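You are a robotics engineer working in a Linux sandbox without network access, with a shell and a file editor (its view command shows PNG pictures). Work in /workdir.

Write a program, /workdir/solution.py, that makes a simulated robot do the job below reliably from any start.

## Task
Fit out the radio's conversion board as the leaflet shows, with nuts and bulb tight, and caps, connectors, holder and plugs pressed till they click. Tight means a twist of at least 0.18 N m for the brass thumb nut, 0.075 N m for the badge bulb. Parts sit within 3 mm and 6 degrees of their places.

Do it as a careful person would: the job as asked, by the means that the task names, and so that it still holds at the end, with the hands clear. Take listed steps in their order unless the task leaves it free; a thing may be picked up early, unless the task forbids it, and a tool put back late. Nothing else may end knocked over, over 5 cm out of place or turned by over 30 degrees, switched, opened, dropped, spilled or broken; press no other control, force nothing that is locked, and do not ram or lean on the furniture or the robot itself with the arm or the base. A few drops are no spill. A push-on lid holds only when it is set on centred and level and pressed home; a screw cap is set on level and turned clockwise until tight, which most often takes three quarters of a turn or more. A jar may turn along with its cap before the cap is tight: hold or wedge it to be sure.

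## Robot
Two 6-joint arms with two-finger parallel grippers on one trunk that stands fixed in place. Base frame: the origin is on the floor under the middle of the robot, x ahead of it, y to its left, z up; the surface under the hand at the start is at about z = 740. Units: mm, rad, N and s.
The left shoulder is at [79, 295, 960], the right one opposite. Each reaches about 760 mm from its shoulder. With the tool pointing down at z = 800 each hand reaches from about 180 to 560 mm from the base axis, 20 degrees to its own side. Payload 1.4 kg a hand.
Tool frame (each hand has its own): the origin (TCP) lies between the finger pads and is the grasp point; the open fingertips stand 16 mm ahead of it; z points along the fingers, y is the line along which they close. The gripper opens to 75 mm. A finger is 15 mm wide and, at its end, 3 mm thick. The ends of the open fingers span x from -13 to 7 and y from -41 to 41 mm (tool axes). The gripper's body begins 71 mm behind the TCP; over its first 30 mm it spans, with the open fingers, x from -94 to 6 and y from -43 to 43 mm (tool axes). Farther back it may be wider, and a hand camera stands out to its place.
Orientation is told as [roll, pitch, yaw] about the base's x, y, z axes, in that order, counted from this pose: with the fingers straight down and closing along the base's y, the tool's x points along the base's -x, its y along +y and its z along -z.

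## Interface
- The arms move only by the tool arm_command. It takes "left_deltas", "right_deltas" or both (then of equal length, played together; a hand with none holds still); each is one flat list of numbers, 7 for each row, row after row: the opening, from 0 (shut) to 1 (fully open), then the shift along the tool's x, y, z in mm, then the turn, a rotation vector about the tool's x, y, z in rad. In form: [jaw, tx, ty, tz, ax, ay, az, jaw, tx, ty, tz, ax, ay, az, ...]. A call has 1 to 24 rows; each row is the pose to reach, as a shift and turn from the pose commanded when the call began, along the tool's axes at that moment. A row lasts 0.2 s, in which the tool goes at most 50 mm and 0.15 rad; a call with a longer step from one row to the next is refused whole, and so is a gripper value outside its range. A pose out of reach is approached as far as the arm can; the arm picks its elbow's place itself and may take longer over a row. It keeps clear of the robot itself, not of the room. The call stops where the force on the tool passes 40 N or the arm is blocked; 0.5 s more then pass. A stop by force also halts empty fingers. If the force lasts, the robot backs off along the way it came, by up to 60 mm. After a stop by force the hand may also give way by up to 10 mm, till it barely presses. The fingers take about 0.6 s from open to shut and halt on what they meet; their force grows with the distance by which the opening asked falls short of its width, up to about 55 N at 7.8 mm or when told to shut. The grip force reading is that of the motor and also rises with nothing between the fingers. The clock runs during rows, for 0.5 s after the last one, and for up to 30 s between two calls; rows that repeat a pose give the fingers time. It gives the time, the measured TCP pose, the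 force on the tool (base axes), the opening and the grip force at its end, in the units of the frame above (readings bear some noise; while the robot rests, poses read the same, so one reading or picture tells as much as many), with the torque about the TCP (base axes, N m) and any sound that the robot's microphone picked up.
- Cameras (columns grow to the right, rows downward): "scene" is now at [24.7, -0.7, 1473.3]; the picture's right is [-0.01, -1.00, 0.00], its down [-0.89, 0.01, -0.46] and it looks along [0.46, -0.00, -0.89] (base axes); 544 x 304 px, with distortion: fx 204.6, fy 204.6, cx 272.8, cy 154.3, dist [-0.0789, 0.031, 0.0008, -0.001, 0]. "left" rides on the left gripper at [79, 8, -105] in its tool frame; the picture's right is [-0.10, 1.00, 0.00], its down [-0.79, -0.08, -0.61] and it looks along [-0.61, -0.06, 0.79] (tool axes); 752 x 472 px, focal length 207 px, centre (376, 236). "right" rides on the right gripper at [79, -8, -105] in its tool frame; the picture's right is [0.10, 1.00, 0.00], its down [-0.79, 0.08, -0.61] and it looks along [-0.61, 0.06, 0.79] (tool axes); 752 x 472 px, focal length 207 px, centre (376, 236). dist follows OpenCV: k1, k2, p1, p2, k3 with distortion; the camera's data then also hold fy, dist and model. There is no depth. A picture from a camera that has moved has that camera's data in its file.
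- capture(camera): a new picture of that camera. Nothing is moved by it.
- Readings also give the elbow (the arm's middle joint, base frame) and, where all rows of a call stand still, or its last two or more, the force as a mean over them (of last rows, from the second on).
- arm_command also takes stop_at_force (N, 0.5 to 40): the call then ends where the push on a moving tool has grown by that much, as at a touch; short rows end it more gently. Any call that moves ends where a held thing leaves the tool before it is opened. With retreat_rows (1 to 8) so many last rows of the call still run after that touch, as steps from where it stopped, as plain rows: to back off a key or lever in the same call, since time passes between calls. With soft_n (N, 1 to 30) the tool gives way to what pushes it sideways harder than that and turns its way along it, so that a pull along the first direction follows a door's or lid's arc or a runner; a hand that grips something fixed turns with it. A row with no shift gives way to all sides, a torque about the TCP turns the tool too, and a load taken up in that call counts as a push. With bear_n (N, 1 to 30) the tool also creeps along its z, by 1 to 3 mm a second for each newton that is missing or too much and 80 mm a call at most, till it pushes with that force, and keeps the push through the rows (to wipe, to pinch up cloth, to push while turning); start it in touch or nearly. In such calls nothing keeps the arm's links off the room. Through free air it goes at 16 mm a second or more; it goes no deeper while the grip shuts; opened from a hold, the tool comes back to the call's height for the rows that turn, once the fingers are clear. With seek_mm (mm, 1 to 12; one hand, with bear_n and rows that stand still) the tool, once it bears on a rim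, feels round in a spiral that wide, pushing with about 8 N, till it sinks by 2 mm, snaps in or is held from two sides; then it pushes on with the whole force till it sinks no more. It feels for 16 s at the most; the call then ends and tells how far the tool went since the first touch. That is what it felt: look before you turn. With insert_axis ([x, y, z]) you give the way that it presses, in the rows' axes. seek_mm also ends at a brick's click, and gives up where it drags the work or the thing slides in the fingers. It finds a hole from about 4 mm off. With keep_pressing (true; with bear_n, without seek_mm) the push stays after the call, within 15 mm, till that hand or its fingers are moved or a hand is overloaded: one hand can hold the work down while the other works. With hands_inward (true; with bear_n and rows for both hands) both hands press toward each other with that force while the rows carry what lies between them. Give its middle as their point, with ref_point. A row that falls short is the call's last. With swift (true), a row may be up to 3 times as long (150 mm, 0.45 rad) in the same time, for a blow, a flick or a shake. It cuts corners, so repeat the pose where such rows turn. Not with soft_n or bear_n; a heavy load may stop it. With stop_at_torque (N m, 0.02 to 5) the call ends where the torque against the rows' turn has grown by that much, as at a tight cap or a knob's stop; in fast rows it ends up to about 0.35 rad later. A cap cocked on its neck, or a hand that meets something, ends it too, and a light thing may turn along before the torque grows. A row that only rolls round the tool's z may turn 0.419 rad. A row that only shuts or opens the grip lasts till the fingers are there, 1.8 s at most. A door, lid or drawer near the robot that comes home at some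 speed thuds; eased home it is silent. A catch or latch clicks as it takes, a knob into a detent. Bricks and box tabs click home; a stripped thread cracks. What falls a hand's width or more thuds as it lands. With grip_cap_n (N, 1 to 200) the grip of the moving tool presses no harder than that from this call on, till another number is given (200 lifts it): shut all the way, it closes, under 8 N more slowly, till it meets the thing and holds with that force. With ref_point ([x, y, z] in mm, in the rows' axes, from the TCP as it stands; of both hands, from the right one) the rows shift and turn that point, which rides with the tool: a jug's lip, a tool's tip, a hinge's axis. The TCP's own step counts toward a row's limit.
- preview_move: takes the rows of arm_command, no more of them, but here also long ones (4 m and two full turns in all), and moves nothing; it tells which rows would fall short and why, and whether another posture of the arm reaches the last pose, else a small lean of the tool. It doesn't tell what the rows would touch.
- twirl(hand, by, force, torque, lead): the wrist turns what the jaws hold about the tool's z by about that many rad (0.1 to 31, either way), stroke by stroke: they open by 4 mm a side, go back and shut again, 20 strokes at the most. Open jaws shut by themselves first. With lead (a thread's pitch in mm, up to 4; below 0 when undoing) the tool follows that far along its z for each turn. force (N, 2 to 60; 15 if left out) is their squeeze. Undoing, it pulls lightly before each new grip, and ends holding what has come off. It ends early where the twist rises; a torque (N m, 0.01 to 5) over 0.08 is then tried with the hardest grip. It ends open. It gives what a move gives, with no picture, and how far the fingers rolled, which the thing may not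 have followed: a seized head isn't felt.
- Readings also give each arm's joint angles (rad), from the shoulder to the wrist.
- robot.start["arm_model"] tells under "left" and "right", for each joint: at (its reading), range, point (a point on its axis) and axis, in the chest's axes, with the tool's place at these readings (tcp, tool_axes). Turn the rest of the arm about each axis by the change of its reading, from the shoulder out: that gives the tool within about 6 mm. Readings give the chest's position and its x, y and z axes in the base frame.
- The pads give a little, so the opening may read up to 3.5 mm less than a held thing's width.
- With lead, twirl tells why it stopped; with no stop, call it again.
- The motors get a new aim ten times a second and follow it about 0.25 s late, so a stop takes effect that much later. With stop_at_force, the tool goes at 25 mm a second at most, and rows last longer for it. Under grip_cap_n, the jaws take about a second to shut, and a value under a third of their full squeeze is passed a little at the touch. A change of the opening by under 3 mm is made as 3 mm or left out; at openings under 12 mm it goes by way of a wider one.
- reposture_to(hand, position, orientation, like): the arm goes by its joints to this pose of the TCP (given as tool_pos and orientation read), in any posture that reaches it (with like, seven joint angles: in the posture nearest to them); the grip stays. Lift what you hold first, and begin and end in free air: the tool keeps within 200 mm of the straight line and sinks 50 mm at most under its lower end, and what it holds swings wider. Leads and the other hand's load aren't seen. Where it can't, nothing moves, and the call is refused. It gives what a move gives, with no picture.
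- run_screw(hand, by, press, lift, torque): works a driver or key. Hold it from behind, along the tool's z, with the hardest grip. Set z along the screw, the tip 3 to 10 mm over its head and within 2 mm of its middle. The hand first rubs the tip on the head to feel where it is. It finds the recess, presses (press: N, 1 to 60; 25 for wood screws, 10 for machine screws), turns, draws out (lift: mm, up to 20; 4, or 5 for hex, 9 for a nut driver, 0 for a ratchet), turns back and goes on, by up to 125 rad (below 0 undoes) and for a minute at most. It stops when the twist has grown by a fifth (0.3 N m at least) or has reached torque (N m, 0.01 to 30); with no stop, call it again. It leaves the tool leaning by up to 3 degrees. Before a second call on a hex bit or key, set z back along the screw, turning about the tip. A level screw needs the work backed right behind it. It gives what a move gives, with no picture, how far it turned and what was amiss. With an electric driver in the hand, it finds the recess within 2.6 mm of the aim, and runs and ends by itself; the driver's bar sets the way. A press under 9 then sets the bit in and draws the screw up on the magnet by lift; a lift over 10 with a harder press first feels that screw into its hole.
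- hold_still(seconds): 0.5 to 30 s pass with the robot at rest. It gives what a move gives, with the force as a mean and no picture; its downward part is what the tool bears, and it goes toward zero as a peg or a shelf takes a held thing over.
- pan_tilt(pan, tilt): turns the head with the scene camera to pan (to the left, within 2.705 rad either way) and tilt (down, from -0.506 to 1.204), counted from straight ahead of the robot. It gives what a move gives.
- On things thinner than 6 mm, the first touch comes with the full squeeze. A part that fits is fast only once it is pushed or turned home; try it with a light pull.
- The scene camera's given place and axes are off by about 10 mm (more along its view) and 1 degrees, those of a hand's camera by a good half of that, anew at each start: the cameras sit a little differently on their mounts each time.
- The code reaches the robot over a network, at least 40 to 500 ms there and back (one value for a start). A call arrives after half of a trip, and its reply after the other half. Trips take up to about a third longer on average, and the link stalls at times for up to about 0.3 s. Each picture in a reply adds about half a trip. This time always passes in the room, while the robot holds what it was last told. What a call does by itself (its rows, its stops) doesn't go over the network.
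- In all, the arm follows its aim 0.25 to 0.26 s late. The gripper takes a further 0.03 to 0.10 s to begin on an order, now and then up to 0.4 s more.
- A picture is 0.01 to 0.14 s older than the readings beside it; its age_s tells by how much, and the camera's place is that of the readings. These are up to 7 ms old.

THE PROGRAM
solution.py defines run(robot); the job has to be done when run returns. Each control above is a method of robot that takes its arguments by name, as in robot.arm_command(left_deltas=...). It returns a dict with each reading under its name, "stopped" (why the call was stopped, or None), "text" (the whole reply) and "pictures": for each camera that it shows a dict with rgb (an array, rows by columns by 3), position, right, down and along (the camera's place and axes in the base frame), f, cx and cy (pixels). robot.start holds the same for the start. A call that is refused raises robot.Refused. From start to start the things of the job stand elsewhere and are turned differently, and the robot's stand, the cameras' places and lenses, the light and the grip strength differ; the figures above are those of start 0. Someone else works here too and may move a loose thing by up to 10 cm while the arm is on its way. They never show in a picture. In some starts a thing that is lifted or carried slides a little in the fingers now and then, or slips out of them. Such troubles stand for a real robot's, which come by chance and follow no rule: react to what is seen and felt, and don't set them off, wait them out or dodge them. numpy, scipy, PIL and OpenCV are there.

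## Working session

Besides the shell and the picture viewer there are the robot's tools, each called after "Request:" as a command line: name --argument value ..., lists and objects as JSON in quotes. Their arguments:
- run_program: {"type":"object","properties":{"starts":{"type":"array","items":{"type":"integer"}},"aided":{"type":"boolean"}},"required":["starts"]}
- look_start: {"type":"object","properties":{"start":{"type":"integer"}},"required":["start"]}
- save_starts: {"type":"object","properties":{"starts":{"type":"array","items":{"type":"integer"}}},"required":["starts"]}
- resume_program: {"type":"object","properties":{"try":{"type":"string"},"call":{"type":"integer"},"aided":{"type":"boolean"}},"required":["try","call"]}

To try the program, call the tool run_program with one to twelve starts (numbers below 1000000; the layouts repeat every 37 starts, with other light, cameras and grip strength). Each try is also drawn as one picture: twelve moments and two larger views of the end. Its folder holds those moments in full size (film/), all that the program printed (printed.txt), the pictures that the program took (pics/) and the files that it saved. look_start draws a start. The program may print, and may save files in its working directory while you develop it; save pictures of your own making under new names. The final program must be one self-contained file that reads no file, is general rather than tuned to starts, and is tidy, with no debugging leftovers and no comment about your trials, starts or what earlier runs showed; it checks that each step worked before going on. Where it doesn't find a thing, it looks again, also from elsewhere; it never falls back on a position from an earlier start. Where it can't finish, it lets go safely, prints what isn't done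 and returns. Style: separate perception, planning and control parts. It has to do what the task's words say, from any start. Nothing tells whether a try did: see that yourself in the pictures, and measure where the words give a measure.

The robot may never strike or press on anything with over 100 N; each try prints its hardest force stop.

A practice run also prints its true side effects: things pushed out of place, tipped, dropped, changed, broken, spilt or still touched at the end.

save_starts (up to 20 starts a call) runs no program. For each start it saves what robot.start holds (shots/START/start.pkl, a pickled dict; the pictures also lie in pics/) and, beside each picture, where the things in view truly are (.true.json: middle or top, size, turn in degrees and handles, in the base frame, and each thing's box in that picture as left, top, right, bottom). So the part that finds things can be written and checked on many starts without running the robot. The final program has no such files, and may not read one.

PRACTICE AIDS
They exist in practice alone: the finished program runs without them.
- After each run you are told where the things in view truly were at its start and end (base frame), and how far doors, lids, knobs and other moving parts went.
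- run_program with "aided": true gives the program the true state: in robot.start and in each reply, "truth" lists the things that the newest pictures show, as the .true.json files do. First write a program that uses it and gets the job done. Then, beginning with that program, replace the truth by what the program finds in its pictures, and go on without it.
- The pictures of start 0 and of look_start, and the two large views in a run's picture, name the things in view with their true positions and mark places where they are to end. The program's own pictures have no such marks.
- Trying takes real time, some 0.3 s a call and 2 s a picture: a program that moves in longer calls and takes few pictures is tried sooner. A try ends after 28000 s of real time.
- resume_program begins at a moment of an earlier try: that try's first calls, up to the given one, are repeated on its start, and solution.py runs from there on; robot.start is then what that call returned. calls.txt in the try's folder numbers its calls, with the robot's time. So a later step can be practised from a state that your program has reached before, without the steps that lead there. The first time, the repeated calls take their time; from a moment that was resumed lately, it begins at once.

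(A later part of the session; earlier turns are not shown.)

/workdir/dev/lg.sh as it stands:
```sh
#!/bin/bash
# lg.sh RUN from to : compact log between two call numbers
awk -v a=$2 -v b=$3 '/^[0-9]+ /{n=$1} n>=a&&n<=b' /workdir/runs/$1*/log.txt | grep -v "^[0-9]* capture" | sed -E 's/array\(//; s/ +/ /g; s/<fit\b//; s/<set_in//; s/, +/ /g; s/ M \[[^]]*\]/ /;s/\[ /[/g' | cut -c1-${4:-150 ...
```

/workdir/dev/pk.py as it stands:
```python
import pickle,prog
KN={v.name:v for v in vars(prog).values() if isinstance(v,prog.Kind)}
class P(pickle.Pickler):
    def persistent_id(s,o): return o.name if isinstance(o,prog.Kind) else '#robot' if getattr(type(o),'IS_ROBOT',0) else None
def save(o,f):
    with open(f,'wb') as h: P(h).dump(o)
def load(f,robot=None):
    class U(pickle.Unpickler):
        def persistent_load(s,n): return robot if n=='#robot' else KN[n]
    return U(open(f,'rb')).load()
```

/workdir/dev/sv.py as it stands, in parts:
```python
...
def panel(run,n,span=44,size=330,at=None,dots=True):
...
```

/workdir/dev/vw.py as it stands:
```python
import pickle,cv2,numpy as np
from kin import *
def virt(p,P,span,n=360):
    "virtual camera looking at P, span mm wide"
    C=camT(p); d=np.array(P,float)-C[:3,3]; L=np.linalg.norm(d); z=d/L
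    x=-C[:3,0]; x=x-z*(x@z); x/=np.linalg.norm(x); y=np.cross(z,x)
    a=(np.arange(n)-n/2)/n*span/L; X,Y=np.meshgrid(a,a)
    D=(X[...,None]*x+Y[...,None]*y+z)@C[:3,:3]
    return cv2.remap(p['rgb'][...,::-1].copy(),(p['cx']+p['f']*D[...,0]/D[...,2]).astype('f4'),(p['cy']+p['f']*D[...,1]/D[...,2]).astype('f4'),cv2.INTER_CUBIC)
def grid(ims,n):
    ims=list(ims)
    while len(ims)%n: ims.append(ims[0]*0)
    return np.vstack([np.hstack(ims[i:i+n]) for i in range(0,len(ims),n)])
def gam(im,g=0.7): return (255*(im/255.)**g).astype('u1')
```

```bash
cd /workdir; dev/lg.sh 025_start74 129 184 140 | grep -v "fit board\|fit lamp"; awk '/^[0-9]+ /{n=$1} n>=184&&n<=215' runs/025_start74/log.txt | grep -E "screw" | grep -v capture | sed -E 's/ +/ /g' | cut -c1-170 | head -16
```

```text
 RESTS [0.01 -0.61 0.8 -0.59 -0.71 -0. ]
CHECKPOINT 129
STEP fit 19 bulb
 LEG bulb [388. 337. 751.] left cost 1.5 yaw -30 tilt 50 -> yaw -154 tilt -41 final width 22.4
130 245s r park<travel<pick 16 [274. -485.8 998.9] F [4. -2.7 1.9]  gap 75.0 0.1
131 249s l travel<pick<fetch 14 [369.5 342.4 785.3] F [0.7 0.1 2.2]  gap 36.0 0.0
 fit bulb 116 0.67 6 [2.2 -0.5 -0.3 0.2 0.4 -0.8]
133 251s l glide<pick<fetch 3 [369.8 345. 768.5] F [-1. -1.2 2.3]  gap 36.0 0.1
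134 253s l glide<pick<fetch 3 [370. 342. 754.2] F [-11. 1.8 16.4]  gap 35.9 0.1
 fit bulb 64 0.59 3 [1.1 -0.4 0.1 0.2 0.3 -0.3]
136 255s l settle<pick<fetch 4 [370.2 342.1 754.1] F [-14.7 2.4 21.2]  gap 35.5 0.1
137 257s l settle<pick<fetch 4 [370.5 342.1 754. ] F [-18.8 4.1 25.3]  gap 35.5 0.0
138 259s l settle<pick<fetch 4 [369.8 341.9 754.8] F [-5.1 1.6 8.9]  gap 35.8 0.0 stops so far: 1 the hardest at 43 N stopped in row 4 (left
 TROUBLE move stopped: stopped in row 4 (left hand): the force on the tool passed its limit at 43 N (the readings are from after the stop); 
139 260s l open<recover<do 1 [368.4 339.7 755.1] F [-9.66 2.71 12.26]  gap 42.4 0.1 stops so far: 1 the hardest at 43 N
140 262s l glide<recover<do 6 [368. 338.6 800.1] F [-0.3 -0.8 -2.5]  gap 42.8 0.1 stops so far: 1 the hardest at 43 N
 LEG bulb [389. 338. 751.] left cost 1.6 yaw -31 tilt 40 -> yaw -153 tilt -51 final width 22.4
141 265s l travel<pick<fetch 4 [372.5 341.2 784.4] F [-3. -0.1 2.6]  gap 36.8 0.1 stops so far: 1 the hardest at 43 N
 fit bulb 113 0.72 0 [0.1 -0.1 -0.2 0.1 0.1 -0.2]
143 267s l glide<pick<fetch 3 [373.3 344.2 769.9] F [0.3 -1. 2.4]  gap 36.8 0.0 stops so far: 1 the hardest at 43 N
144 269s l glide<pick<fetch 3 [373.1 344. 755.7] F [-0.7 0.7 3.8]  gap 36.8 0.1 stops so far: 1 the hardest at 43 N
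 fit bulb 114 0.80 4 [1.8 -1.4 -0.4 0.1 0.2 -0.4]
146 272s l close<pick<fetch 2 [373.6 342.8 755.3] F [-1.57 -0.47 3.94]  gap 20.6 15.9 stops so far: 1 the hardest at 43 N
147 273s l glide<rise<pick 3 [374. 343.9 777.5] F [-0.2 -0.2 -3.1]  gap 20.6 16.4 stops so far: 1 the hardest at 43 N
 fit bulb 90 0.79 4 [5.1 -3.6 -0.9 0.4 0.6 0.6]
149 277s l travel<come_over 12 [505.2 244.8 866. ] F [0.7 -0.1 1. ]  gap 20.6 16.7 stops so far: 1 the hardest at 43 N
150 281s l travel<come_over 12 [519.3 -9.8 861.9] F [-0.8 1.4 0.5]  gap 20.6 16.1 stops so far: 1 the hardest at 43 N
 at [-2.8 -0.1 43.5 -0.1 0.4 -0. ]
 fit bulb 94 0.73 1 [0.2 0.1 -1.3 0.5 -0.5 -0. ]
152 283s l glide<come_over 3 [522.7 -7.4 847.6] F [-0.2 -2.4 -0.4]  gap 20.6 16.4 stops so far: 1 the hardest at 43 N
 at [-0.7 -0.2 29.1 0.2 -0.1 0. ]
 fit bulb 93 0.82 1 [-0. -0. -0.6 0.3 -0.1 -0. ]
 seen [0.2 -0.7 28.5 0.4 0.1 -0. ] slid [1.9 1.5 3.2] sd [0.4 0.5]
154 285s l glide 3 [522.8 -7.1 837.4] F [2.1 -3.5 0.5]  gap 20.6 16.3 stops so far: 1 the hardest at 43 N
 at [0.3 0.5 18.9 0. -0.1 -0. ]
 fit bulb 97 0.84 0 [0.1 0. -0.9 0.1 -0.1 -0. ]
 seen [0.3 -0.6 18.7 0.2 0.1 -0. ] slid [1.9 1.5 3.2] sd [0.4 0.5]
156 288s l settle 4 [521.2 -6.7 837.6] F [2.9 -4.3 -2.1]  gap 20.6 15.8 stops so far: 1 the hardest at 43 N
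 at [-0.4 2. 19.2 0.3 -0.1 0. ]
157 289s l settle 4 [523.8 -9. 842.2] F [-0.2 0.1 1.1]  gap 20.6 16.4 stops so far: 1 the hardest at 43 N
 at [0.4 -1.7 23.8 -0.1 -0.2 0. ]
158 291s l settle 3 [523.1 -7.3 841. ] F [0.8 -0.3 1.9]  gap 20.6 16.1 stops so far: 1 the hardest at 43 N
 at [0.5 0.2 22.5 -0. -0.1 -0. ]
159 292s l settle 4 [523.5 -7.2 839.1] F [-3.8 5.1 0.8]  gap 20.6 16.4 stops so far: 1 the hardest at 43 N
 at [0.9 0.2 20.6 0.2 -0.1 0. ]
160 294s l glide 4 [522.6 -7.7 832.1] F [-1.3 -0.4 2.4]  gap 20.6 16.1 stops so far: 1 the hardest at 43 N
 at [2.4 1.4 13.8 0.3 -1.1 -0. ]
 MISSED [0.55 0.29] next [-0.5 -0.5]
161 296s l glide 4 [522.9 -8.5 841.1] F [-0.6 0.9 -1.5]  gap 20.6 15.9 stops so far: 1 the hardest at 43 N
 at [1.8 0.4 22.7 0.3 -0.7 0. ]
162 297s l glide 2 [522.8 -7.8 838.8] F [1.1 -2.8 -0.1]  gap 20.6 16.3 stops so far: 1 the hardest at 43 N
 at [1.7 0.9 20.4 0.3 -0.7 -0. ]
 fit bulb 94 0.73 0 [0.2 0.1 -1.1 0.1 -0.2 -0. ]
 seen [0.7 -1.2 20.6 0.5 -0.5 0. ] slid [1.9 1.6 3.3] sd [0.4 0.4]
164 300s l settle 4 [521.7 -7.4 839.8] F [-0.9 2.8 1. ]  gap 20.6 16.4 stops so far: 1 the hardest at 43 N
 at [-0.9 0.2 21.5 -0. -0.1 0. ]
165 301s l glide 4 [521.8 -7.5 830.3] F [-3.8 4.5 1.5]  gap 20.6 16.2 stops so far: 1 the hardest at 43 N
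 at [-0.6 0.2 12. -0.1 -0.2 0. ]
166 303s l glide 3 [522. -7.7 823.8] F [0.3 0.6 2.1]  gap 20.6 16.3 stops so far: 1 the hardest at 43 N
 at [-0.8 -0.2 5.5 -0.1 -0.1 0. ]
 fit bulb 91 0.69 1 [-0.1 -0.1 0. 0.2 -0.1 -0. ]
 fit bulb 103 0.91 2 [-1.3 -0.7 0.4 -2.1 4.1 0.1]
 SLID
 seen [-3.6 -1.1 4.3 0.1 4.7 -0. ] slid [-1.5 0.1 -1.3] sd [0.4 0.6]
168 305s l open<let_go 1 [522.5 -8. 823.8] F [-1.42 1.85 0.98]  gap 28.6 0.0 stops so far: 1 the hardest at 43 N
169 306s l glide<withdraw<let_go 4 [512.1 -15.6 847.8] F [0.2 -0.2 -2. ]  gap 28.6 0.1 stops so far: 1 the hardest at 43 N
 fit bulb 105 0.91 8 [3.1 0.7 -0.3 -0.1 -0. 0. ]
171 311s l park<travel<observe 15 [475.5 368.6 933.7] F [5.6 -0.2 -0.5]  gap 75.0 0.0 stops so far: 1 the hardest at 43 N
172 315s l park<travel<observe 15 [266.5 475.1 996.4] F [1.2 0.3 -0.6]  gap 75.0 0.1 stops so far: 1 the hardest at 43 N
173 320s r travel<observe<views_of 18 [535.9 12.4 932.6] F [-6.9 -2.7 -1.6]  gap 75.0 0.0 stops so far: 1 the hardest at 43 N
 fit bulb 96 0.91 4 [2. 0.8 -1.1 0.5 0.6 0. ]
 RESTS [1.52 -0.05 4.54 0.47 0.1 0. ]
CHECKPOINT 174
STEP tighten 19 bulb
 STROKE right 19 yaw 102 tilt 31
175 324s r travel<come_over<screw 8 [522. -16.2 853.7] F [-9.6 -3.2 -1.1]  gap 32.5 0.1 stops so far: 1 the hardest at 43 N
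177 325s r glide<come_over<screw 1 [521.3 -15.6 854.9] F [-8.9 -4.7 -1.5]  gap 32.5 0.0 stops so far: 1 the hardest at 43 N
179 328s r glide<screw<tighten 3 [520. -16.7 840. ] F [6.8 4. -0.5]  gap 32.5 0.1 stops so far: 1 the hardest at 43 N
180 329s r settle<screw<tighten 4 [518.8 -15.4 833.1] F [8.7 3.4 0.3]  gap 32.5 0.0 stops so far: 1 the hardest at 43 N
181 331s r settle<screw<tighten 4 [519.2 -14.9 833.2] F [7.8 2.5 -0.1]  gap 32.5 0.0 stops so far: 1 the hardest at 43 N
182 333s r close<screw<tighten 2 [520.4 -13.9 835.6] F [-0.86 -0.4 0.06]  gap 20.6 16.8 stops so far: 1 the hardest at 43 N
183 338s r screw<tighten 21 [520. -7.5 836. ] F [-6.3 -6.3 0.2]  gap 20.6 16.4 stops so far: 1 the hardest at 43 N
184 340s r open<screw<tighten 1 [520.3 -7.9 836.2] F [0.27 0. -0.78]  gap 32.8 0.1 stops so far: 1 the hardest at 43 N
184 340s r open<screw<tighten 1 [520.3 -7.9 836.2] F [ 0.27 0. -0.78] M [-0.07 0.05 0.03] gap 32.8 0.1 stops so far: 1, the hardest at 43 N
185 344s r screw<tighten 19 [522.5 -14.7 837.6] F [-6. -2.6 0. ] M [-0.01 -0.03 -0.04] gap 32.8 0.1 stops so far: 1, the hardest at 43 N
186 346s r close<screw<tighten 2 [520.5 -14.5 837.3] F [-1.18 -0.47 1.53] M [-0.06 0. 0.04] gap 20.9 16.4 stops so far: 1, the hardest at 43 N
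187 352s r screw<tighten 21 [521. -7.8 837.5] F [-6.9 -7.5 -0.2] M [ 0.02 -0.03 0.09] gap 20.6 16.3 stops so far: 1, the hardest at 43 N
188 353s r open<screw<tighten 1 [520.7 -7.1 835.8] F [-1.44 -2.23 -0.01] M [-0.04 0.04 0.06] gap 32.8 0.0 stops so far: 1, the hardest at 43 N
189 358s r screw<tighten 19 [522.8 -14.5 836.3] F [-6.4 -2.6 -0.1] M [ 0.01 -0.02 -0.02] gap 32.8 0.0 stops so far: 1, the hardest at 43 N
190 360s r close<screw<tighten 2 [520. -14.7 833. ] F [-3.6 -1.22 -0.06] M [ 0.01 -0.06 0.01] gap 20.6 16.6 stops so far: 1, the hardest at 43 N
191 365s r screw<tighten 21 [519.4 -7.7 832.9] F [-7.7 -7.7 -1. ] M [ 0.03 -0.07 0.08] gap 20.6 16.3 stops so far: 1, the hardest at 43 N
192 366s r open<screw<tighten 1 [521.5 -5.2 836. ] F [-2.13 -2.39 -0.66] M [ 0.03 -0.01 0.05] gap 32.8 0.0 stops so far: 1, the hardest at 43 N
193 371s r screw<tighten 19 [521.4 -15.1 834.8] F [-10.1 -3.9 -0.4] M [-0.01 -0.01 -0.05] gap 32.8 0.1 stops so far: 1, the hardest at 43 N
194 373s r close<screw<tighten 2 [518.6 -15.1 832.4] F [1.56 0.6 0.42] M [ 0.05 -0.01 0.02] gap 20.6 16.7 stops so far: 1, the hardest at 43 N
195 378s r screw<tighten 21 [519.3 -8. 833. ] F [7.5 5.7 1.3] M [-0.03 0.11 0.04] gap 20.6 16.5 stops so far: 1, the hardest at 43 N
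196 379s r open<screw<tighten 1 [521.5 -6.8 835.3] F [-1.78 -1.73 0.01] M [-0.06 -0.02 0.01] gap 32.8 0.0 stops so far: 1, the hardest at 43 N
197 384s r screw<tighten 19 [522.5 -15.5 833.4] F [-9. -2.8 -0.6] M [-0.08 -0.06 -0.06] gap 32.8 0.0 stops so far: 1, the hardest at 43 N
199 386s r glide<screw<tighten 3 [518.8 -16.7 834.1] F [ 8.5 3.6 -0.6] M [-0.04 0.03 0. ] gap 32.8 0.0 stops so far: 1, the hardest at 43 N
200 388s r settle<screw<tighten 3 [518.2 -13.4 834.6] F [-4.9 -2.9 -1.2] M [-0.04 0. -0.01] gap 32.8 0.0 stops so far: 1, the hardest at 43 N
```

```bash
cd /workdir; for r in 74 75; do grep -E " screw<tighten" runs/025_start$r/log.txt | grep -v capture | awk '{g=0; for(i=1;i<=NF;i++) if($i=="gap") g=$(i+1)} g<25' | sed -E 's/.* M \[ *[-0-9.]+ +[-0-9.]+ +([-0-9.]+) *\].*/\1/' | tr '\n' ' '; echo; done; cat runs/025_start37/log.txt | grep -E " screw<" | grep -v capture | awk '{g=0; for(i=1;i<=NF;i++) if($i=="gap") g=$(i+1)} g<29' | sed -E 's/^([0-9]+).* M \[ *[-0-9.]+ +[-0-9.]+ +([-0-9.]+) *\] gap [0-9. ]*(stop)?.*/\2\3/' | tr '\n' ' '; grep -h STROKE runs/025*/log.txt; cd dev; ls ../runs/025_start74/st | grep jpg | sort -n | tr '\n' ' ' | cut -c280-; cat > x5.py <<'E'
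from sv import *
cv2.imwrite('/workdir/v/a.png',grid([panel('025_start74',n,sp) for n,sp in((135,70),(178,50),(198,50),(253,50))],4))
E
OMP_NUM_THREADS=1 python3 x5.py
```

```text
0.02 0.09 0.08 0.04 0.02 0.15 0.12 0.15 0.17 0.16 0.15 0.14 0.13 0.11 0.15 0.1 0.14 0.1 0.13 0.08 0.15 0.11 0.12 0.12 0.14 0.11 0.14 0.14 0.1 0.13 0.09 
0.05 0.1 0.05 0.1 0.01 0.06 0.08 0.12 0.17 0.11 0.2 0.17 0.14 0.17 0.16 0.19 0.12 0.18 0.16 0.14 0.14 0.14 0.2 0.16 0.18 0.17 0.1 0.11 0.18 0.12 0.16 0.13 0.14 0.06 0.17 0.12 0.19 0.14 0.16 0.12 0.09 0.17 0.16 0.19 0.15 0.09 
0.03 0.04 0.02 0.02 0.08 0.01 0.03 0.03 0.02 0.05 0.04 0.07 0.05 0.1 0.02 0.05 0.12 0.03 0.06 0.05 0.04 -0.01 0.05 0.08 0.07 0.04 0.07 0.08 -0.07stop -0.05stop 0.07 0.15 0.17 0.33 -0.14stop -0.02stop -0.1stop -0.1stop   STROKE left 19 yaw 50 tilt 30
  STROKE left 19 yaw 27 tilt 10
  STROKE left 19 yaw 50 tilt 25
  STROKE left 19 yaw 27 tilt 10
  STROKE right 19 yaw 102 tilt 31
  STROKE right 19 yaw 99 tilt 21
  STROKE right 19 yaw 99 tilt 31
  STROKE right 13 yaw 68 tilt 50
  STROKE right 13 yaw 70 tilt 50
  STROKE right 13 yaw 69 tilt 50
29.jpg 132.jpg 135.jpg 142.jpg 145.jpg 148.jpg 151.jpg 153.jpg 155.jpg 163.jpg 167.jpg 170.jpg 174.jpg 176.jpg 178.jpg 198.jpg 218.jpg 237.jpg 255.jpg 257.jpg 276.jpg 301.jpg 303.jpg 323.jpg Traceback (most recent call last):
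  File "/workdir/dev/x5.py", line 2, in <module>
    cv2.imwrite('/workdir/v/a.png',grid([panel('025_start74',n,sp) for n,sp in((135,70),(178,50),(198,50),(253,50))],4))
                                         ~~~~~^^^^^^^^^^^^^^^^^^^^
  File "/workdir/dev/sv.py", line 10, in panel
    s,im,v=load(run,n); bodies=[(pk.KN[k].solids,M) for k,M,h in s['things']]; g=gripper_bodies(s['tool'],s['gap'])
           ~~~~^^^^^^^
  File "/workdir/dev/sv.py", line 7, in load
    d=glob.glob(f'/workdir/runs/{run}*')[0]; s=pickle.load(open(f'{d}/st/{n}.pkl','rb')); im=cv2.imread(f'{d}/st/{n}.jpg')
                                                           ~~~~^^^^^^^^^^^^^^^^^^^^^^^^
FileNotFoundError: [Errno 2] No such file or directory: '/workdir/runs/025_start74/st/253.pkl'
```

```bash
cd /workdir/dev; cat > x5.py <<'E'
from sv import *
cv2.imwrite('/workdir/v/a.png',grid([panel('025_start74',n,sp) for n,sp in((135,110),(178,60),(198,60),(237,60))],4))
E
OMP_NUM_THREADS=1 python3 x5.py
```

```text
(no output)
```

View /workdir/v/a.png

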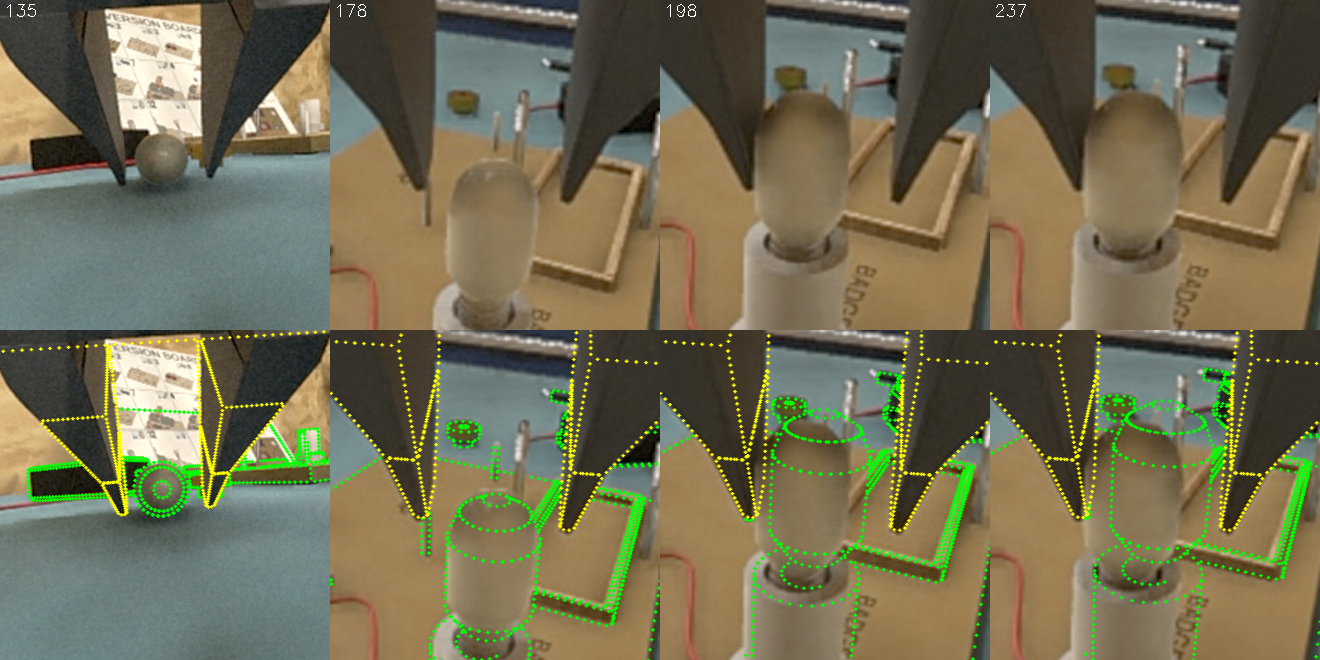

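```bash
cd /workdir && wc -l src/*.py && cat src/a_geometry.py src/b_models.py
```

```text
   130 src/a_geometry.py
   331 src/b_models.py
   208 src/c_belief.py
   348 src/d_vision.py
   288 src/e_scene.py
   320 src/f_planning.py
   125 src/g_control.py
   309 src/h_skills.py
   150 src/i_job.py
  2209 total
"""Fits out the radio's conversion board in the order of its leaflet.

Geometry and models   poses, the arms' kinematics, shapes of the gripper and the parts
Perception            one Kalman filter over arms and things, fed by model edges in pictures
Planning              grasps, regrasps on the mat, viewpoints and free paths
Control               moving, gripping, setting in, pressing and screwing
Job                   the leaflet's steps, each checked before the next

Units are mm, rad and N. A pose is a 4 x 4 matrix, a twist is (shift, rotation vector).
"""
import re
from contextlib import suppress
from dataclasses import dataclass
from functools import cache
from itertools import count

import cv2
import numpy as np
from numpy.linalg import inv, norm
from scipy import ndimage
from scipy.spatial import ConvexHull
from scipy.spatial.transform import Rotation

# ======================================================================================
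# Geometry
# ======================================================================================

TABLE = 740.0
DEG = np.pi / 180
UP = np.array([0.0, 0.0, 1.0])
FINGERS_DOWN = np.diag([-1.0, 1.0, -1.0])


def rot(axis, angle):
    """Rotation matrices about "x", "y" or "z"; angle may be an array."""
    k = "xyz".index(axis)
    i, j = (k + 1) % 3, (k + 2) % 3
    R = np.zeros(np.shape(angle) + (3, 3))
    R[..., k, k] = 1
    R[..., i, i] = R[..., j, j] = np.cos(angle)
    R[..., j, i] = np.sin(angle)
    R[..., i, j] = -R[..., j, i]
    return R


def pose(R=np.eye(3), p=(0, 0, 0)):
    M = np.zeros(np.broadcast_shapes(np.shape(R)[:-2], np.shape(p)[:-1]) + (4, 4))
    M[..., :3, :3], M[..., :3, 3], M[..., 3, 3] = R, p, 1
    return M


def shifted(M, by):
    return pose(M[..., :3, :3], M[..., :3, 3] + by)


def apply(M, points):
    """Points of the frame M, in the frame that M is given in."""
    points = np.asarray(points, float)
    origin = M[..., :3, 3] if points.ndim == 1 else M[..., None, :3, 3]
    return points @ np.swapaxes(M[..., :3, :3], -1, -2) + origin


def twist(x, centre=np.zeros(3)):
    R = Rotation.from_rotvec(x[3:]).as_matrix()
    return pose(R, x[:3] + centre - R @ centre)


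def untwist(M, centre=np.zeros(3)):
    return np.r_[apply(M, centre) - centre, Rotation.from_matrix(M[:3, :3]).as_rotvec()]


def adjoint(M):
    """Takes small twists of the frame M to the frame that M is given in."""
    R = M[:3, :3]
    return np.block([[R, np.cross(M[:3, 3], R.T).T], [np.zeros((3, 3)), R]])


def tool_axes(yaw, tilt):
    """Fingers closing level; a positive tilt points them outward along the yaw."""
    return rot("z", yaw) @ rot("y", -np.asarray(tilt, float)) @ FINGERS_DOWN


def unit(v):
    return v / (norm(v, axis=-1, keepdims=True) + 1e-12)


# Nominal kinematics; side is 1 for the left arm and -1 for its mirror image.
JOINT_LOW = np.array([-2.583, -1.535, 0.035, -1.535, 0.035, -2.059])
JOINT_HIGH = np.array([3.019, 2.059, 3.054, 1.535, 3.106, 2.059])
UPPER_ARM, FOREARM, WRIST_LINK = 264.0, np.array([245.0, 0.0, 60.0]), 74.0
WRIST_TO_TCP = np.array([44.0, 0.0, 166.3])


def shoulder(side):
    return np.array([60.0, 300.0 * side, 960.0])


def chain(side, q):
    """Tool pose, and a point on and the direction of each joint's axis."""
    R1 = rot("z", -side * q[0])
    R2 = R1 @ rot("y", q[1])
    R3 = R2 @ rot("y", q[2] - np.pi / 2)
    R4 = R3 @ rot("y", q[3] - np.pi / 2)
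    R5 = R4 @ rot("x", side * (q[4] - np.pi / 2))
    R6 = R5 @ rot("z", side * q[5]) @ FINGERS_DOWN
    points = np.cumsum([shoulder(side), 20 * R1[:, 0], UPPER_ARM * R2[:, 2], R3 @ FOREARM,
                        -WRIST_LINK * R4[:, 2], np.zeros(3)], axis=0)
    axes = np.array([-side * UP, *[R1[:, 1]] * 3, side * R4[:, 0], side * R5[:, 2]])
    return pose(R6, points[5] + R6 @ WRIST_TO_TCP), points, axes


def solve_joints(side, M):
    """Joint angles for tool poses, and the elbow's bend (negative out of reach)."""
    R = M[..., :3, :3]
    x, y, z = np.moveaxis(M[..., :3, 3] - R @ WRIST_TO_TCP - shoulder(side), -1, 0)
    bearing = np.arctan2(y, x)
    Q = rot("z", -bearing) @ R @ FINGERS_DOWN
    pitch = np.arctan2(Q[..., 0, 2], Q[..., 2, 2])
    out, up = np.hypot(x, y) - 20 + WRIST_LINK * np.sin(pitch), z + WRIST_LINK * np.cos(pitch)
    fore = norm(FOREARM)
    cosine = (out ** 2 + up ** 2 - UPPER_ARM ** 2 - fore ** 2) / (2 * UPPER_ARM * fore)
    bend = np.arccos(np.clip(cosine, -1, 1))
    lift = np.arctan2(out, up) - np.arctan2(fore * np.sin(bend), UPPER_ARM + fore * np.cos(bend))
    elbow = bend + np.arctan2(FOREARM[2], FOREARM[0])
    q = np.stack([-side * bearing, lift, elbow, pitch + np.pi - lift - elbow,
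                  np.pi / 2 + side * np.arcsin(np.clip(-Q[..., 1, 2], -1, 1)),
                  side * np.arctan2(Q[..., 1, 0], Q[..., 1, 1])], -1)
    return q, np.where(cosine > 1, 1 - cosine, bend)


# ======================================================================================
# Models
# ======================================================================================

# Colours of level faces, in a picture scaled so that the mat has the colour MAT.
MAT, SHADED_MAT = (80, 103, 103), (58, 68, 56)
WHITE, CREAM, BLACK, GREY = (205, 190, 168), (195, 172, 122), (37, 33, 29), (48, 44, 40)
GREEN, DARK_GREEN, RED, BLUE = (88, 152, 90), (33, 55, 33), (125, 30, 17), (40, 35, 70)
WOOD, MDF, BRASS, STEEL = (170, 126, 76), (129, 97, 52), (138, 90, 15), (130, 116, 98)
GLINTING_BRASS, PRINT, PALE_GREEN = (205, 158, 52), (105, 95, 78), (100, 112, 86)


class Solid:
    """A convex piece of a model: it can be hit by rays, outlined and kept clear of."""

    def __init__(self, corners, colour, sharp=True, shade=0.44, glint=None):
        self.corners = np.array(corners, float)
        self.low, self.high = self.corners.min(0), self.corners.max(0)
        self.middle, self.radius = (self.low + self.high) / 2, norm(self.high - self.low) / 2
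        self.colour, self.sharp, self.shade, self.glint = np.array(colour, float), sharp, shade, glint
        self.bulky = (self.high - self.low).min() > 0.6

    def looks(self, rays, normals):
        """Its colours under light from above, for directions in the room's axes."""
        colours = self.colour * (1 - self.shade * (1 - np.clip(normals[:, 2:], -0.4, 1)))
        if self.glint is not None:
            mirrored = rays[:, 2:] - 2 * (rays * normals).sum(1, keepdims=True) * normals[:, 2:]
            colours += (self.glint - colours) * np.exp((mirrored - 1) / 0.05)
        return colours


class Prism(Solid):
    """The convex hull of some corners."""

    def __init__(self, corners, colour, **looks):
        super().__init__(corners, colour, **looks)
        hull = ConvexHull(self.corners)
        planes = hull.equations.round(6) + 0.0
        self.planes = np.unique(planes, axis=0)
        self.ridges = [self.corners[np.delete(face, k)]
                       for i, face in enumerate(hull.simplices)
                       for k, j in enumerate(hull.neighbors[i])
                       if j > i and planes[i, :3] @ planes[j, :3] < 0.99]

    def hit(self, origin, rays):
        slope = rays @ self.planes[:, :3].T
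        t = -(self.planes[:, :3] @ origin + self.planes[:, 3]) / np.where(slope == 0, 1e-9, slope)
        entries = np.where(slope < 0, t, -np.inf)
        first = entries.max(1)
        inside = (first > 0) & (first <= np.where(slope < 0, np.inf, t).min(1))
        return np.where(inside, first, np.inf), self.planes[entries.argmax(1), :3]

    def outline(self, eye, step):
        for a, b in self.ridges:
            yield from _dots_on_line(a, b, step)

    def distance(self, points):
        beyond = np.maximum(self.low - points, points - self.high)
        return np.maximum((points @ self.planes[:, :3].T + self.planes[:, 3]).max(-1),
                          norm(np.maximum(beyond, 0), axis=-1) + np.minimum(beyond.max(-1), 0))


class Cone(Solid):
    """An upright frustum between two (height, radius) rings."""

    def __init__(self, xy, foot, top, colour, **looks):
        self.centre = np.array([*xy, 0.0])
        (self.z0, self.r0), (self.z1, self.r1) = foot, top
        self.flare = (self.r1 - self.r0) / (self.z1 - self.z0)
        super().__init__([self.centre + (r * np.cos(a), r * np.sin(a), z)
                          for z, r in (foot, top) for a in np.arange(12) * np.pi / 6],
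                         colour, **looks)

    def hit(self, origin, rays):
        o = origin - self.centre
        r, rise = self.r0 + self.flare * (o[2] - self.z0), self.flare * rays[:, 2]
        a, b = (rays[:, :2] ** 2).sum(1) - rise ** 2 + 1e-12, rays[:, :2] @ o[:2] - r * rise
        root = b * b - a * (o[:2] @ o[:2] - r * r)
        t = (-b - np.sqrt(np.maximum(root, 0))) / a
        p = o + t[:, None] * rays
        t[(root <= 0) | (t <= 0) | (p[:, 2] < self.z0) | (p[:, 2] > self.z1)] = np.inf
        normals = unit(unit(p * (1, 1, 0)) - self.flare * UP)
        if not self.z0 <= o[2] <= self.z1:
            z, r, way = (self.z1, self.r1, 1) if o[2] > self.z1 else (self.z0, self.r0, -1)
            to_end = (z - o[2]) / (rays[:, 2] + 1e-12)
            on_end = (to_end > 0) & (norm(o[:2] + to_end[:, None] * rays[:, :2], axis=1) <= r)
            t[on_end], normals[on_end] = to_end[on_end], way * UP
        return t, normals

    def outline(self, eye, step):
        for z, r in ((self.z1, self.r1), (self.z0, self.r0))[:1 + self.bulky]:
            if r > step / 2:
                n = int(np.clip(2 * np.pi * r / step, 8, 32))
                spokes = rot("z", np.arange(n) * 2 * np.pi / n)
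                yield self.centre + r * spokes[:, :, 0] + z * UP, spokes[:, :, 1]
        e = eye - self.centre
        cosine = (self.r0 + self.flare * (e[2] - self.z0)) / norm(e[:2])
        if abs(cosine) < 1:
            for u in rot("z", np.arctan2(e[1], e[0]) + np.arccos(cosine) * np.r_[1, -1])[:, :, 0]:
                yield from _dots_on_line(self.centre + u * self.r0 + self.z0 * UP,
                                         self.centre + u * self.r1 + self.z1 * UP, step)

    def distance(self, points):
        p = points - self.centre
        out = norm(p[..., :2], axis=-1) - max(self.r0, self.r1)
        over = np.maximum(self.z0 - p[..., 2], p[..., 2] - self.z1)
        return np.where((out > 0) & (over > 0), np.hypot(out, over), np.maximum(out, over))


def _dots_on_line(a, b, step):
    length = norm(b - a)
    if length > 0.8 * step:
        n = min(int(length / step) + 1, 40)
        yield a + np.outer((np.arange(n) + 0.7) / (n + 0.4), b - a), np.tile(unit(b - a), (n, 1))


def slab(xy, size, z0, z1):
    return [(xy[0] + i * size[0] / 2, xy[1] + j * size[1] / 2, z)
            for i in (-1, 1) for j in (-1, 1) for z in (z0, z1)]


def block(xy, size, z0, z1, colour, **looks):
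    return Prism(slab(xy, size, z0, z1), colour, **looks)


def rod(xy, radius, z0, z1, colour, **looks):
    return Cone(xy, (z0, radius), (z1, radius), colour, **looks)


def hole(xy, radius, z, colour):
    return rod(xy, radius, z - 0.05, z + 0.05, colour)


def lathe(profile, colour, **looks):
    return [Cone((0, 0), a, b, colour, **looks) for a, b in zip(profile, profile[1:]) if b[0] > a[0]]


def fence(xy, inner, wall, z0, z1, colour, bevel, **looks):
    """Four walls round a pocket, with a bevel that leads into it."""
    section = [(0, z0), (0, z1 - bevel), (bevel, z1), (wall, z1), (wall, z0)]
    return [Prism([(xy[0] + i * (inner[0] / 2 + out), xy[1] + j * (inner[1] / 2 + out), z)
                   for out, z in section for i, j in ends], colour, **looks)
            for ends in (((1, 1), (1, -1)), ((-1, 1), (-1, -1)), ((1, 1), (-1, 1)), ((1, -1), (-1, -1)))]


# One finger by levels along the tool's z: (z, rear edge, thickness); the front edge is at x = 6.
FINGER = np.array([(15.4, -4.7, 3.2), (0, -17.4, 5.7), (-8, -22.6, 7), (-40, -43.5, 19.7), (-62, -90, 23)])
FINGER_FRONT, FULL_GAP = 6.0, 75.0


def finger(side, gap):
    return [Prism([(x, side * (gap / 2 + y), z) for z, rear, thick in FINGER[levels]
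                   for x in (FINGER_FRONT, rear) for y in (0, thick)], GREY, sharp=sharp, shade=0)
            for levels, sharp in ((slice(0, 3), True), (slice(2, 4), True), (slice(3, 5), False))]


FINGER_SOLIDS = {side: finger(side, 0) for side in (1, -1)}
PALM_SOLIDS = [block((-44, 0), (100, 90), -100, -62, GREY)]
CAMERA_AT = np.array([79.0, 0.0, -105.0])
TRUNK = block((0, 0), (2 * 168, 2 * 430), 600, 905, GREY)


def _finger_balls():
    for z in (13.8, 11, 7.5, 4, 0, -5, -11, -18, -26, -35, -45, -55):
        rear, thick = (np.interp(-z, -FINGER[:, 0], FINGER[:, k]) for k in (1, 2))
        r = thick / 2
        for x in np.linspace(FINGER_FRONT - r, rear + r, int((FINGER_FRONT - rear) / thick) + 2):
            yield x, r, z, r


FINGER_BALLS = np.array(list(_finger_balls()))
PALM_BALLS = np.array(
    [(x, y, z, 10) for x in np.linspace(-85, -3, 6) for y in np.linspace(-36, 36, 5) for z in (-71, -92)]
    + [(-44, 0, z, r) for z, r in ((-125, 36), (-165, 36), (-205, 40), (-240, 48))]
    + [(x, 0, -126, 13) for x in (10, 30, 50)] + [(86, y, -115, 20) for y in (-8, 8)])


def gripper_balls(gap):
    """Spheres (x, y, z, radius) that fill the gripper, in the tool frame."""
    balls = FINGER_BALLS + (0, gap / 2, 0, 0)
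    return np.vstack([balls, balls * (1, -1, 1, 1), PALM_BALLS])


def gripper_bodies(tool, gap):
    return [(PALM_SOLIDS, tool)] + [(solids, tool @ pose(p=(0, side * gap / 2, 0)))
                                    for side, solids in FINGER_SOLIDS.items()]


@dataclass(frozen=True)
class Grip:
    """Where a part is held: the fingers close along its "x" or "y" over `point`,
    which then lies `depth` ahead of the TCP."""
    axis: str
    width: float
    point: tuple
    depth: float


@dataclass(frozen=True)
class Thread:
    """How a part is screwed home; `torque` is the rise in N m at which the turning stops."""
    pitch: float
    squeeze: float
    torque: float


UPRIGHT, UPSIDE_DOWN, ON_SIDE = np.eye(3), rot("x", np.pi), rot("y", np.pi / 2)
ON_BACK, ON_FACE, ON_OTHER_SIDE = rot("x", -np.pi / 2), rot("x", np.pi / 2), rot("y", -np.pi / 2)


@dataclass(eq=False)
class Kind:
    """A kind of thing. Its frame stands at the middle of its foot, as it is fitted."""
    name: str
    solids: list
    palette: tuple = ()         # the colours by which it is spotted
    count: int = 1
    rests: tuple = (UPRIGHT,)   # the ways in which it can lie, the usual one first
    turns: int = 1              # how often it looks the same in a turn about z; 0 if round
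    grips: tuple = ()
    squeeze: float = 40.0
    entry: float = 0.0          # how deep it goes into its place
    stop: float = 0.0           # how far over its seat it rests till it is pressed or screwed
    capture: float = 2.0        # from how far aside it still slides in
    clicks: bool = False
    thread: Thread = None
    self_righting: float = 0.0  # the lean from which it safely settles upright
    tilt_cost: float = 0.3      # how much a tool tilted by 45 degrees hampers fitting it

    def __post_init__(self):
        self.corners = np.vstack([s.corners for s in self.solids])
        self.low, self.high = self.corners.min(0), self.corners.max(0)
        self.middle = (self.low + self.high) / 2
        self.radius = norm(self.corners - self.middle, axis=1).max()

    @property
    def hull(self):
        """Points that fill its bounding box."""
        ticks = [np.linspace(a, b, int((b - a) / 16) + 2) for a, b in zip(self.low, self.high)]
        return np.stack(np.meshgrid(*ticks), -1).reshape(-1, 3)

    def resting(self, R, xy, floor=TABLE):
        """The pose with axes R and the middle over xy, touching the floor."""
        middle, lowest = R @ self.middle, (R[..., 2, :] @ self.corners.T).min(-1)
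        return pose(R, (np.asarray(xy) @ np.eye(2, 3) - middle) * (1, 1, 0)
                    + np.multiply.outer(floor - lowest, UP))


BOARD_TOP, POST_TOP, STUD_TOP, PCB = 15.0, 41.0, 75.0, 1.6
AMP_AT, TRAY_AT, SEAT_AT = np.array([-62.65, -44.9]), np.array([-58.5, 52.5]), (86, 50.5)
CLIPS_AT, STUDS_AT = [(44, -52), (100, -52)], [TRAY_AT + (0, y) for y in (34, -34)]
AMP_HOLES = [(x, y) for y in (32, -32) for x in (-49, 49)]
SOCKETS_AT, JACK_AT = [(-18, -27), (18, -27)], (-42, 0)

OPEN_FINGERS = Kind("open fingers", finger(1, FULL_GAP) + finger(-1, FULL_GAP))
BOARD = Kind("board", [
    block((0, 0), (260, 190), 3, BOARD_TOP, MDF),
    *[rod(AMP_AT + xy, 1.8, BOARD_TOP, POST_TOP, WHITE) for xy in AMP_HOLES],
    *[rod(xy, 2.7, BOARD_TOP, STUD_TOP, STEEL, sharp=False) for xy in STUDS_AT],
    *fence(TRAY_AT, (112.8, 44.7), 4.1, BOARD_TOP, 22, (165, 120, 72), 2, shade=0.5),
    *[s for xy in CLIPS_AT for s in fence(xy, (30.9, 20.8), 3, BOARD_TOP, 20.2, (135, 128, 122), 1.2, shade=0.6)],
    rod(SEAT_AT, 18, BOARD_TOP, 27, WHITE), hole(SEAT_AT, 9.1, 27, (100, 85, 65))])
LEAFLET = Kind("leaflet", [
    Prism([(x, y, z) for x, z in outline for y in (-212, 212)], colour, sharp=sharp, shade=0.1)
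    for outline, colour, sharp in ((((0, 0), (0, 4), (75, 124), (76, 122)), WHITE, True),
                                   (((75, 124), (76, 122), (170, 276), (171, 274)), WHITE, False),
                                   (((2, 0), (171, 272), (175, 0)), MDF, False))])
STAND = Kind("stand", [
    block((0, 0), (40, 100), 0, 17, WOOD),
    hole((0, 27), 9.75, 17, (120, 90, 55)), hole((0, -27), 7.5, 17, (120, 90, 55))], (WOOD,))
SPACER = Kind("spacer", [
    rod((0, 0), 6, 0, 14, WHITE), *[hole((0, 0), 2.3, z, (90, 85, 75)) for z in (0, 14)]],
    (WHITE, CREAM), count=4, rests=(UPRIGHT, ON_SIDE), turns=0, grips=(Grip("y", 12, (0, 0, 8), 9),),
    entry=26, self_righting=25 * DEG)
AMP = Kind("amplifier", [
    block((0, 0), (110, 76), 0, PCB, RED), *[hole(xy, 2.45, PCB, MAT) for xy in AMP_HOLES],
    block((0, 9), (38, 26), PCB, 23, (16, 14, 12)), block((46, 0), (15.4, 28.5), PCB, 2.1, BLUE),
    rod(JACK_AT, 7, PCB, 13, BLACK), hole(JACK_AT, 3.5, 13, (8, 6, 6)),
    *[s for xy in SOCKETS_AT for s in fence(xy, (15.6, 10.6), 2.25, PCB, 8.8, GREEN, 1, shade=0.6)],
    *[rod((x, y), 4, PCB, 9.7, STEEL) for x in (-27, 27) for y in (-11, 24.3)]],
    (RED, BLACK, GREEN, BLUE), grips=(Grip("y", 26, (0, 9, 15), 6), Grip("x", 38, (0, 7, 17), 8)), squeeze=50, entry=12)
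CAP = Kind("cap", [
    *lathe([(0, 5.9), (13.1, 5.9), (15, 4)], BLACK, shade=0.6), hole((0, 0), 2.7, 0, (22, 20, 18))],
    (BLACK,), count=4, rests=(ON_SIDE, UPRIGHT, UPSIDE_DOWN), turns=0, grips=(Grip("y", 12, (0, 0, 7.5), 9.5),),
    squeeze=55, entry=10.4, stop=1.5, clicks=True, self_righting=25 * DEG)
TERMINAL = Kind("terminal block", [
    block((0, 0), (15.2, 10.2), 0, 7, GREEN), block((0, 0), (17, 13), 7, 22, GREEN),
    *[block((x, -6.5), (4, 0.1), 10, 15, (35, 50, 25)) for x in (-4, 4)],
    *[hole((x, 0), 2.5, 22, STEEL) for x in (-4, 4)]],
    (GREEN,), count=2, rests=(ON_BACK, ON_FACE, UPRIGHT, ON_SIDE, ON_OTHER_SIDE, UPSIDE_DOWN),
    grips=(Grip("x", 17, (0, 0, 15), 9), Grip("y", 13, (0, 0, 15), 9)),
    squeeze=55, entry=7, stop=6, capture=1.5, clicks=True, self_righting=10 * DEG)
SUPPLY = Kind("power supply", [
    Prism(slab((0, 0), (110, 43), 3, 29) + slab((0, 0), (104, 37), 0, 32), BLACK),
    block((-60, 0), (10, 7.5), 13, 20.5, BLACK),
    *[block(xy, size, 32, 32.1, PRINT, sharp=False) for xy, size in (((32, -1), (24, 7.5)), ((-18, 10), (57, 4)))]],
    (BLACK,), grips=tuple(Grip("y", 43, (x, 0, 21), 3) for x in (0, -17, 17, -28, 28)), squeeze=55, entry=5.6)
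BAR = Kind("clamp bar", [
    block((0, 0), (22, 90), 0, 12, WOOD),
    *[hole((0, y), 3.65, z, (60, 50, 35)) for y in (-34, 34) for z in (0, 12)]],
    (WOOD,), rests=(UPRIGHT, ON_SIDE), turns=2, grips=(Grip("x", 22, (0, 0, 6.5), 9.5),), entry=28)
NUT = Kind("thumb nut", [
    *lathe([(0, 7.7), (7, 7.7), (7, 13), (15, 13)], BRASS, shade=0.55, glint=GLINTING_BRASS),
    *[hole((0, 0), 3.1, z, (30, 25, 10)) for z in (0, 15)]],
    (BRASS, GLINTING_BRASS), count=2, rests=(UPRIGHT, UPSIDE_DOWN), turns=0, grips=(Grip("y", 26, (0, 0, 11), 8),),
    entry=16, stop=5.5, thread=Thread(1.0, 50, 0.4))
PLUG = Kind("plug", [
    rod((0, 0), 2.75, 0, 9, STEEL, sharp=False),
    *lathe([(9, 5.8), (30.5, 5.8), (30.5, 4.2), (40.5, 2.4)], BLACK)],
    (BLACK,), rests=(ON_SIDE,), turns=0, grips=(Grip("y", 11.6, (0, 0, 21), 9.5),),
    squeeze=55, entry=9, stop=8, clicks=True)
LEVER = Kind("lever connector", [
    block((0, 0), (30, 20), 0, 12.5, DARK_GREEN),
    *[block((5.67 * i, 0), (4.3, 16.3), 12.5, 14, WHITE) for i in range(-2, 3)]],
    (DARK_GREEN, PALE_GREEN, WHITE), count=2, rests=(UPRIGHT, ON_BACK, ON_SIDE, UPSIDE_DOWN), turns=2,
    grips=(Grip("y", 20, (0, 0, 10.5), 11), Grip("x", 30, (0, 0, 10.5), 11)),
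    squeeze=55, entry=5, stop=4, capture=1.5, clicks=True)
HOLDER = Kind("lamp holder", [
    *lathe([(0, 9), (11, 9), (11, 13.1), (45.3, 13.1)], WHITE, shade=0.3),
    hole((0, 0), 6.3, 45.3, (140, 125, 110))],
    (WHITE, CREAM), rests=(ON_SIDE, UPRIGHT, UPSIDE_DOWN), turns=0, grips=(Grip("y", 26, (0, 0, 30), 4),),
    squeeze=55, entry=11.5, stop=10, clicks=True, self_righting=8 * DEG)
BULB = Kind("bulb", [
    rod((0, 0), 5.9, 0, 20.4, STEEL, sharp=False),
    *lathe([(20.4, 6.9), (26.6, 11.2), (46.3, 11.2), (52.6, 8.6), (56, 3.2)], CREAM, shade=0.1)],
    (WHITE, CREAM), rests=(ON_SIDE,), turns=0, grips=(Grip("y", 22.4, (0, 0, 37), 5.5),), squeeze=20,
    entry=18, stop=5, thread=Thread(2.0, 20, 0.2))

LOOSE_KINDS = (AMP, SUPPLY, STAND, BAR, LEVER, BULB, HOLDER, NUT, TERMINAL, PLUG, SPACER, CAP)
```

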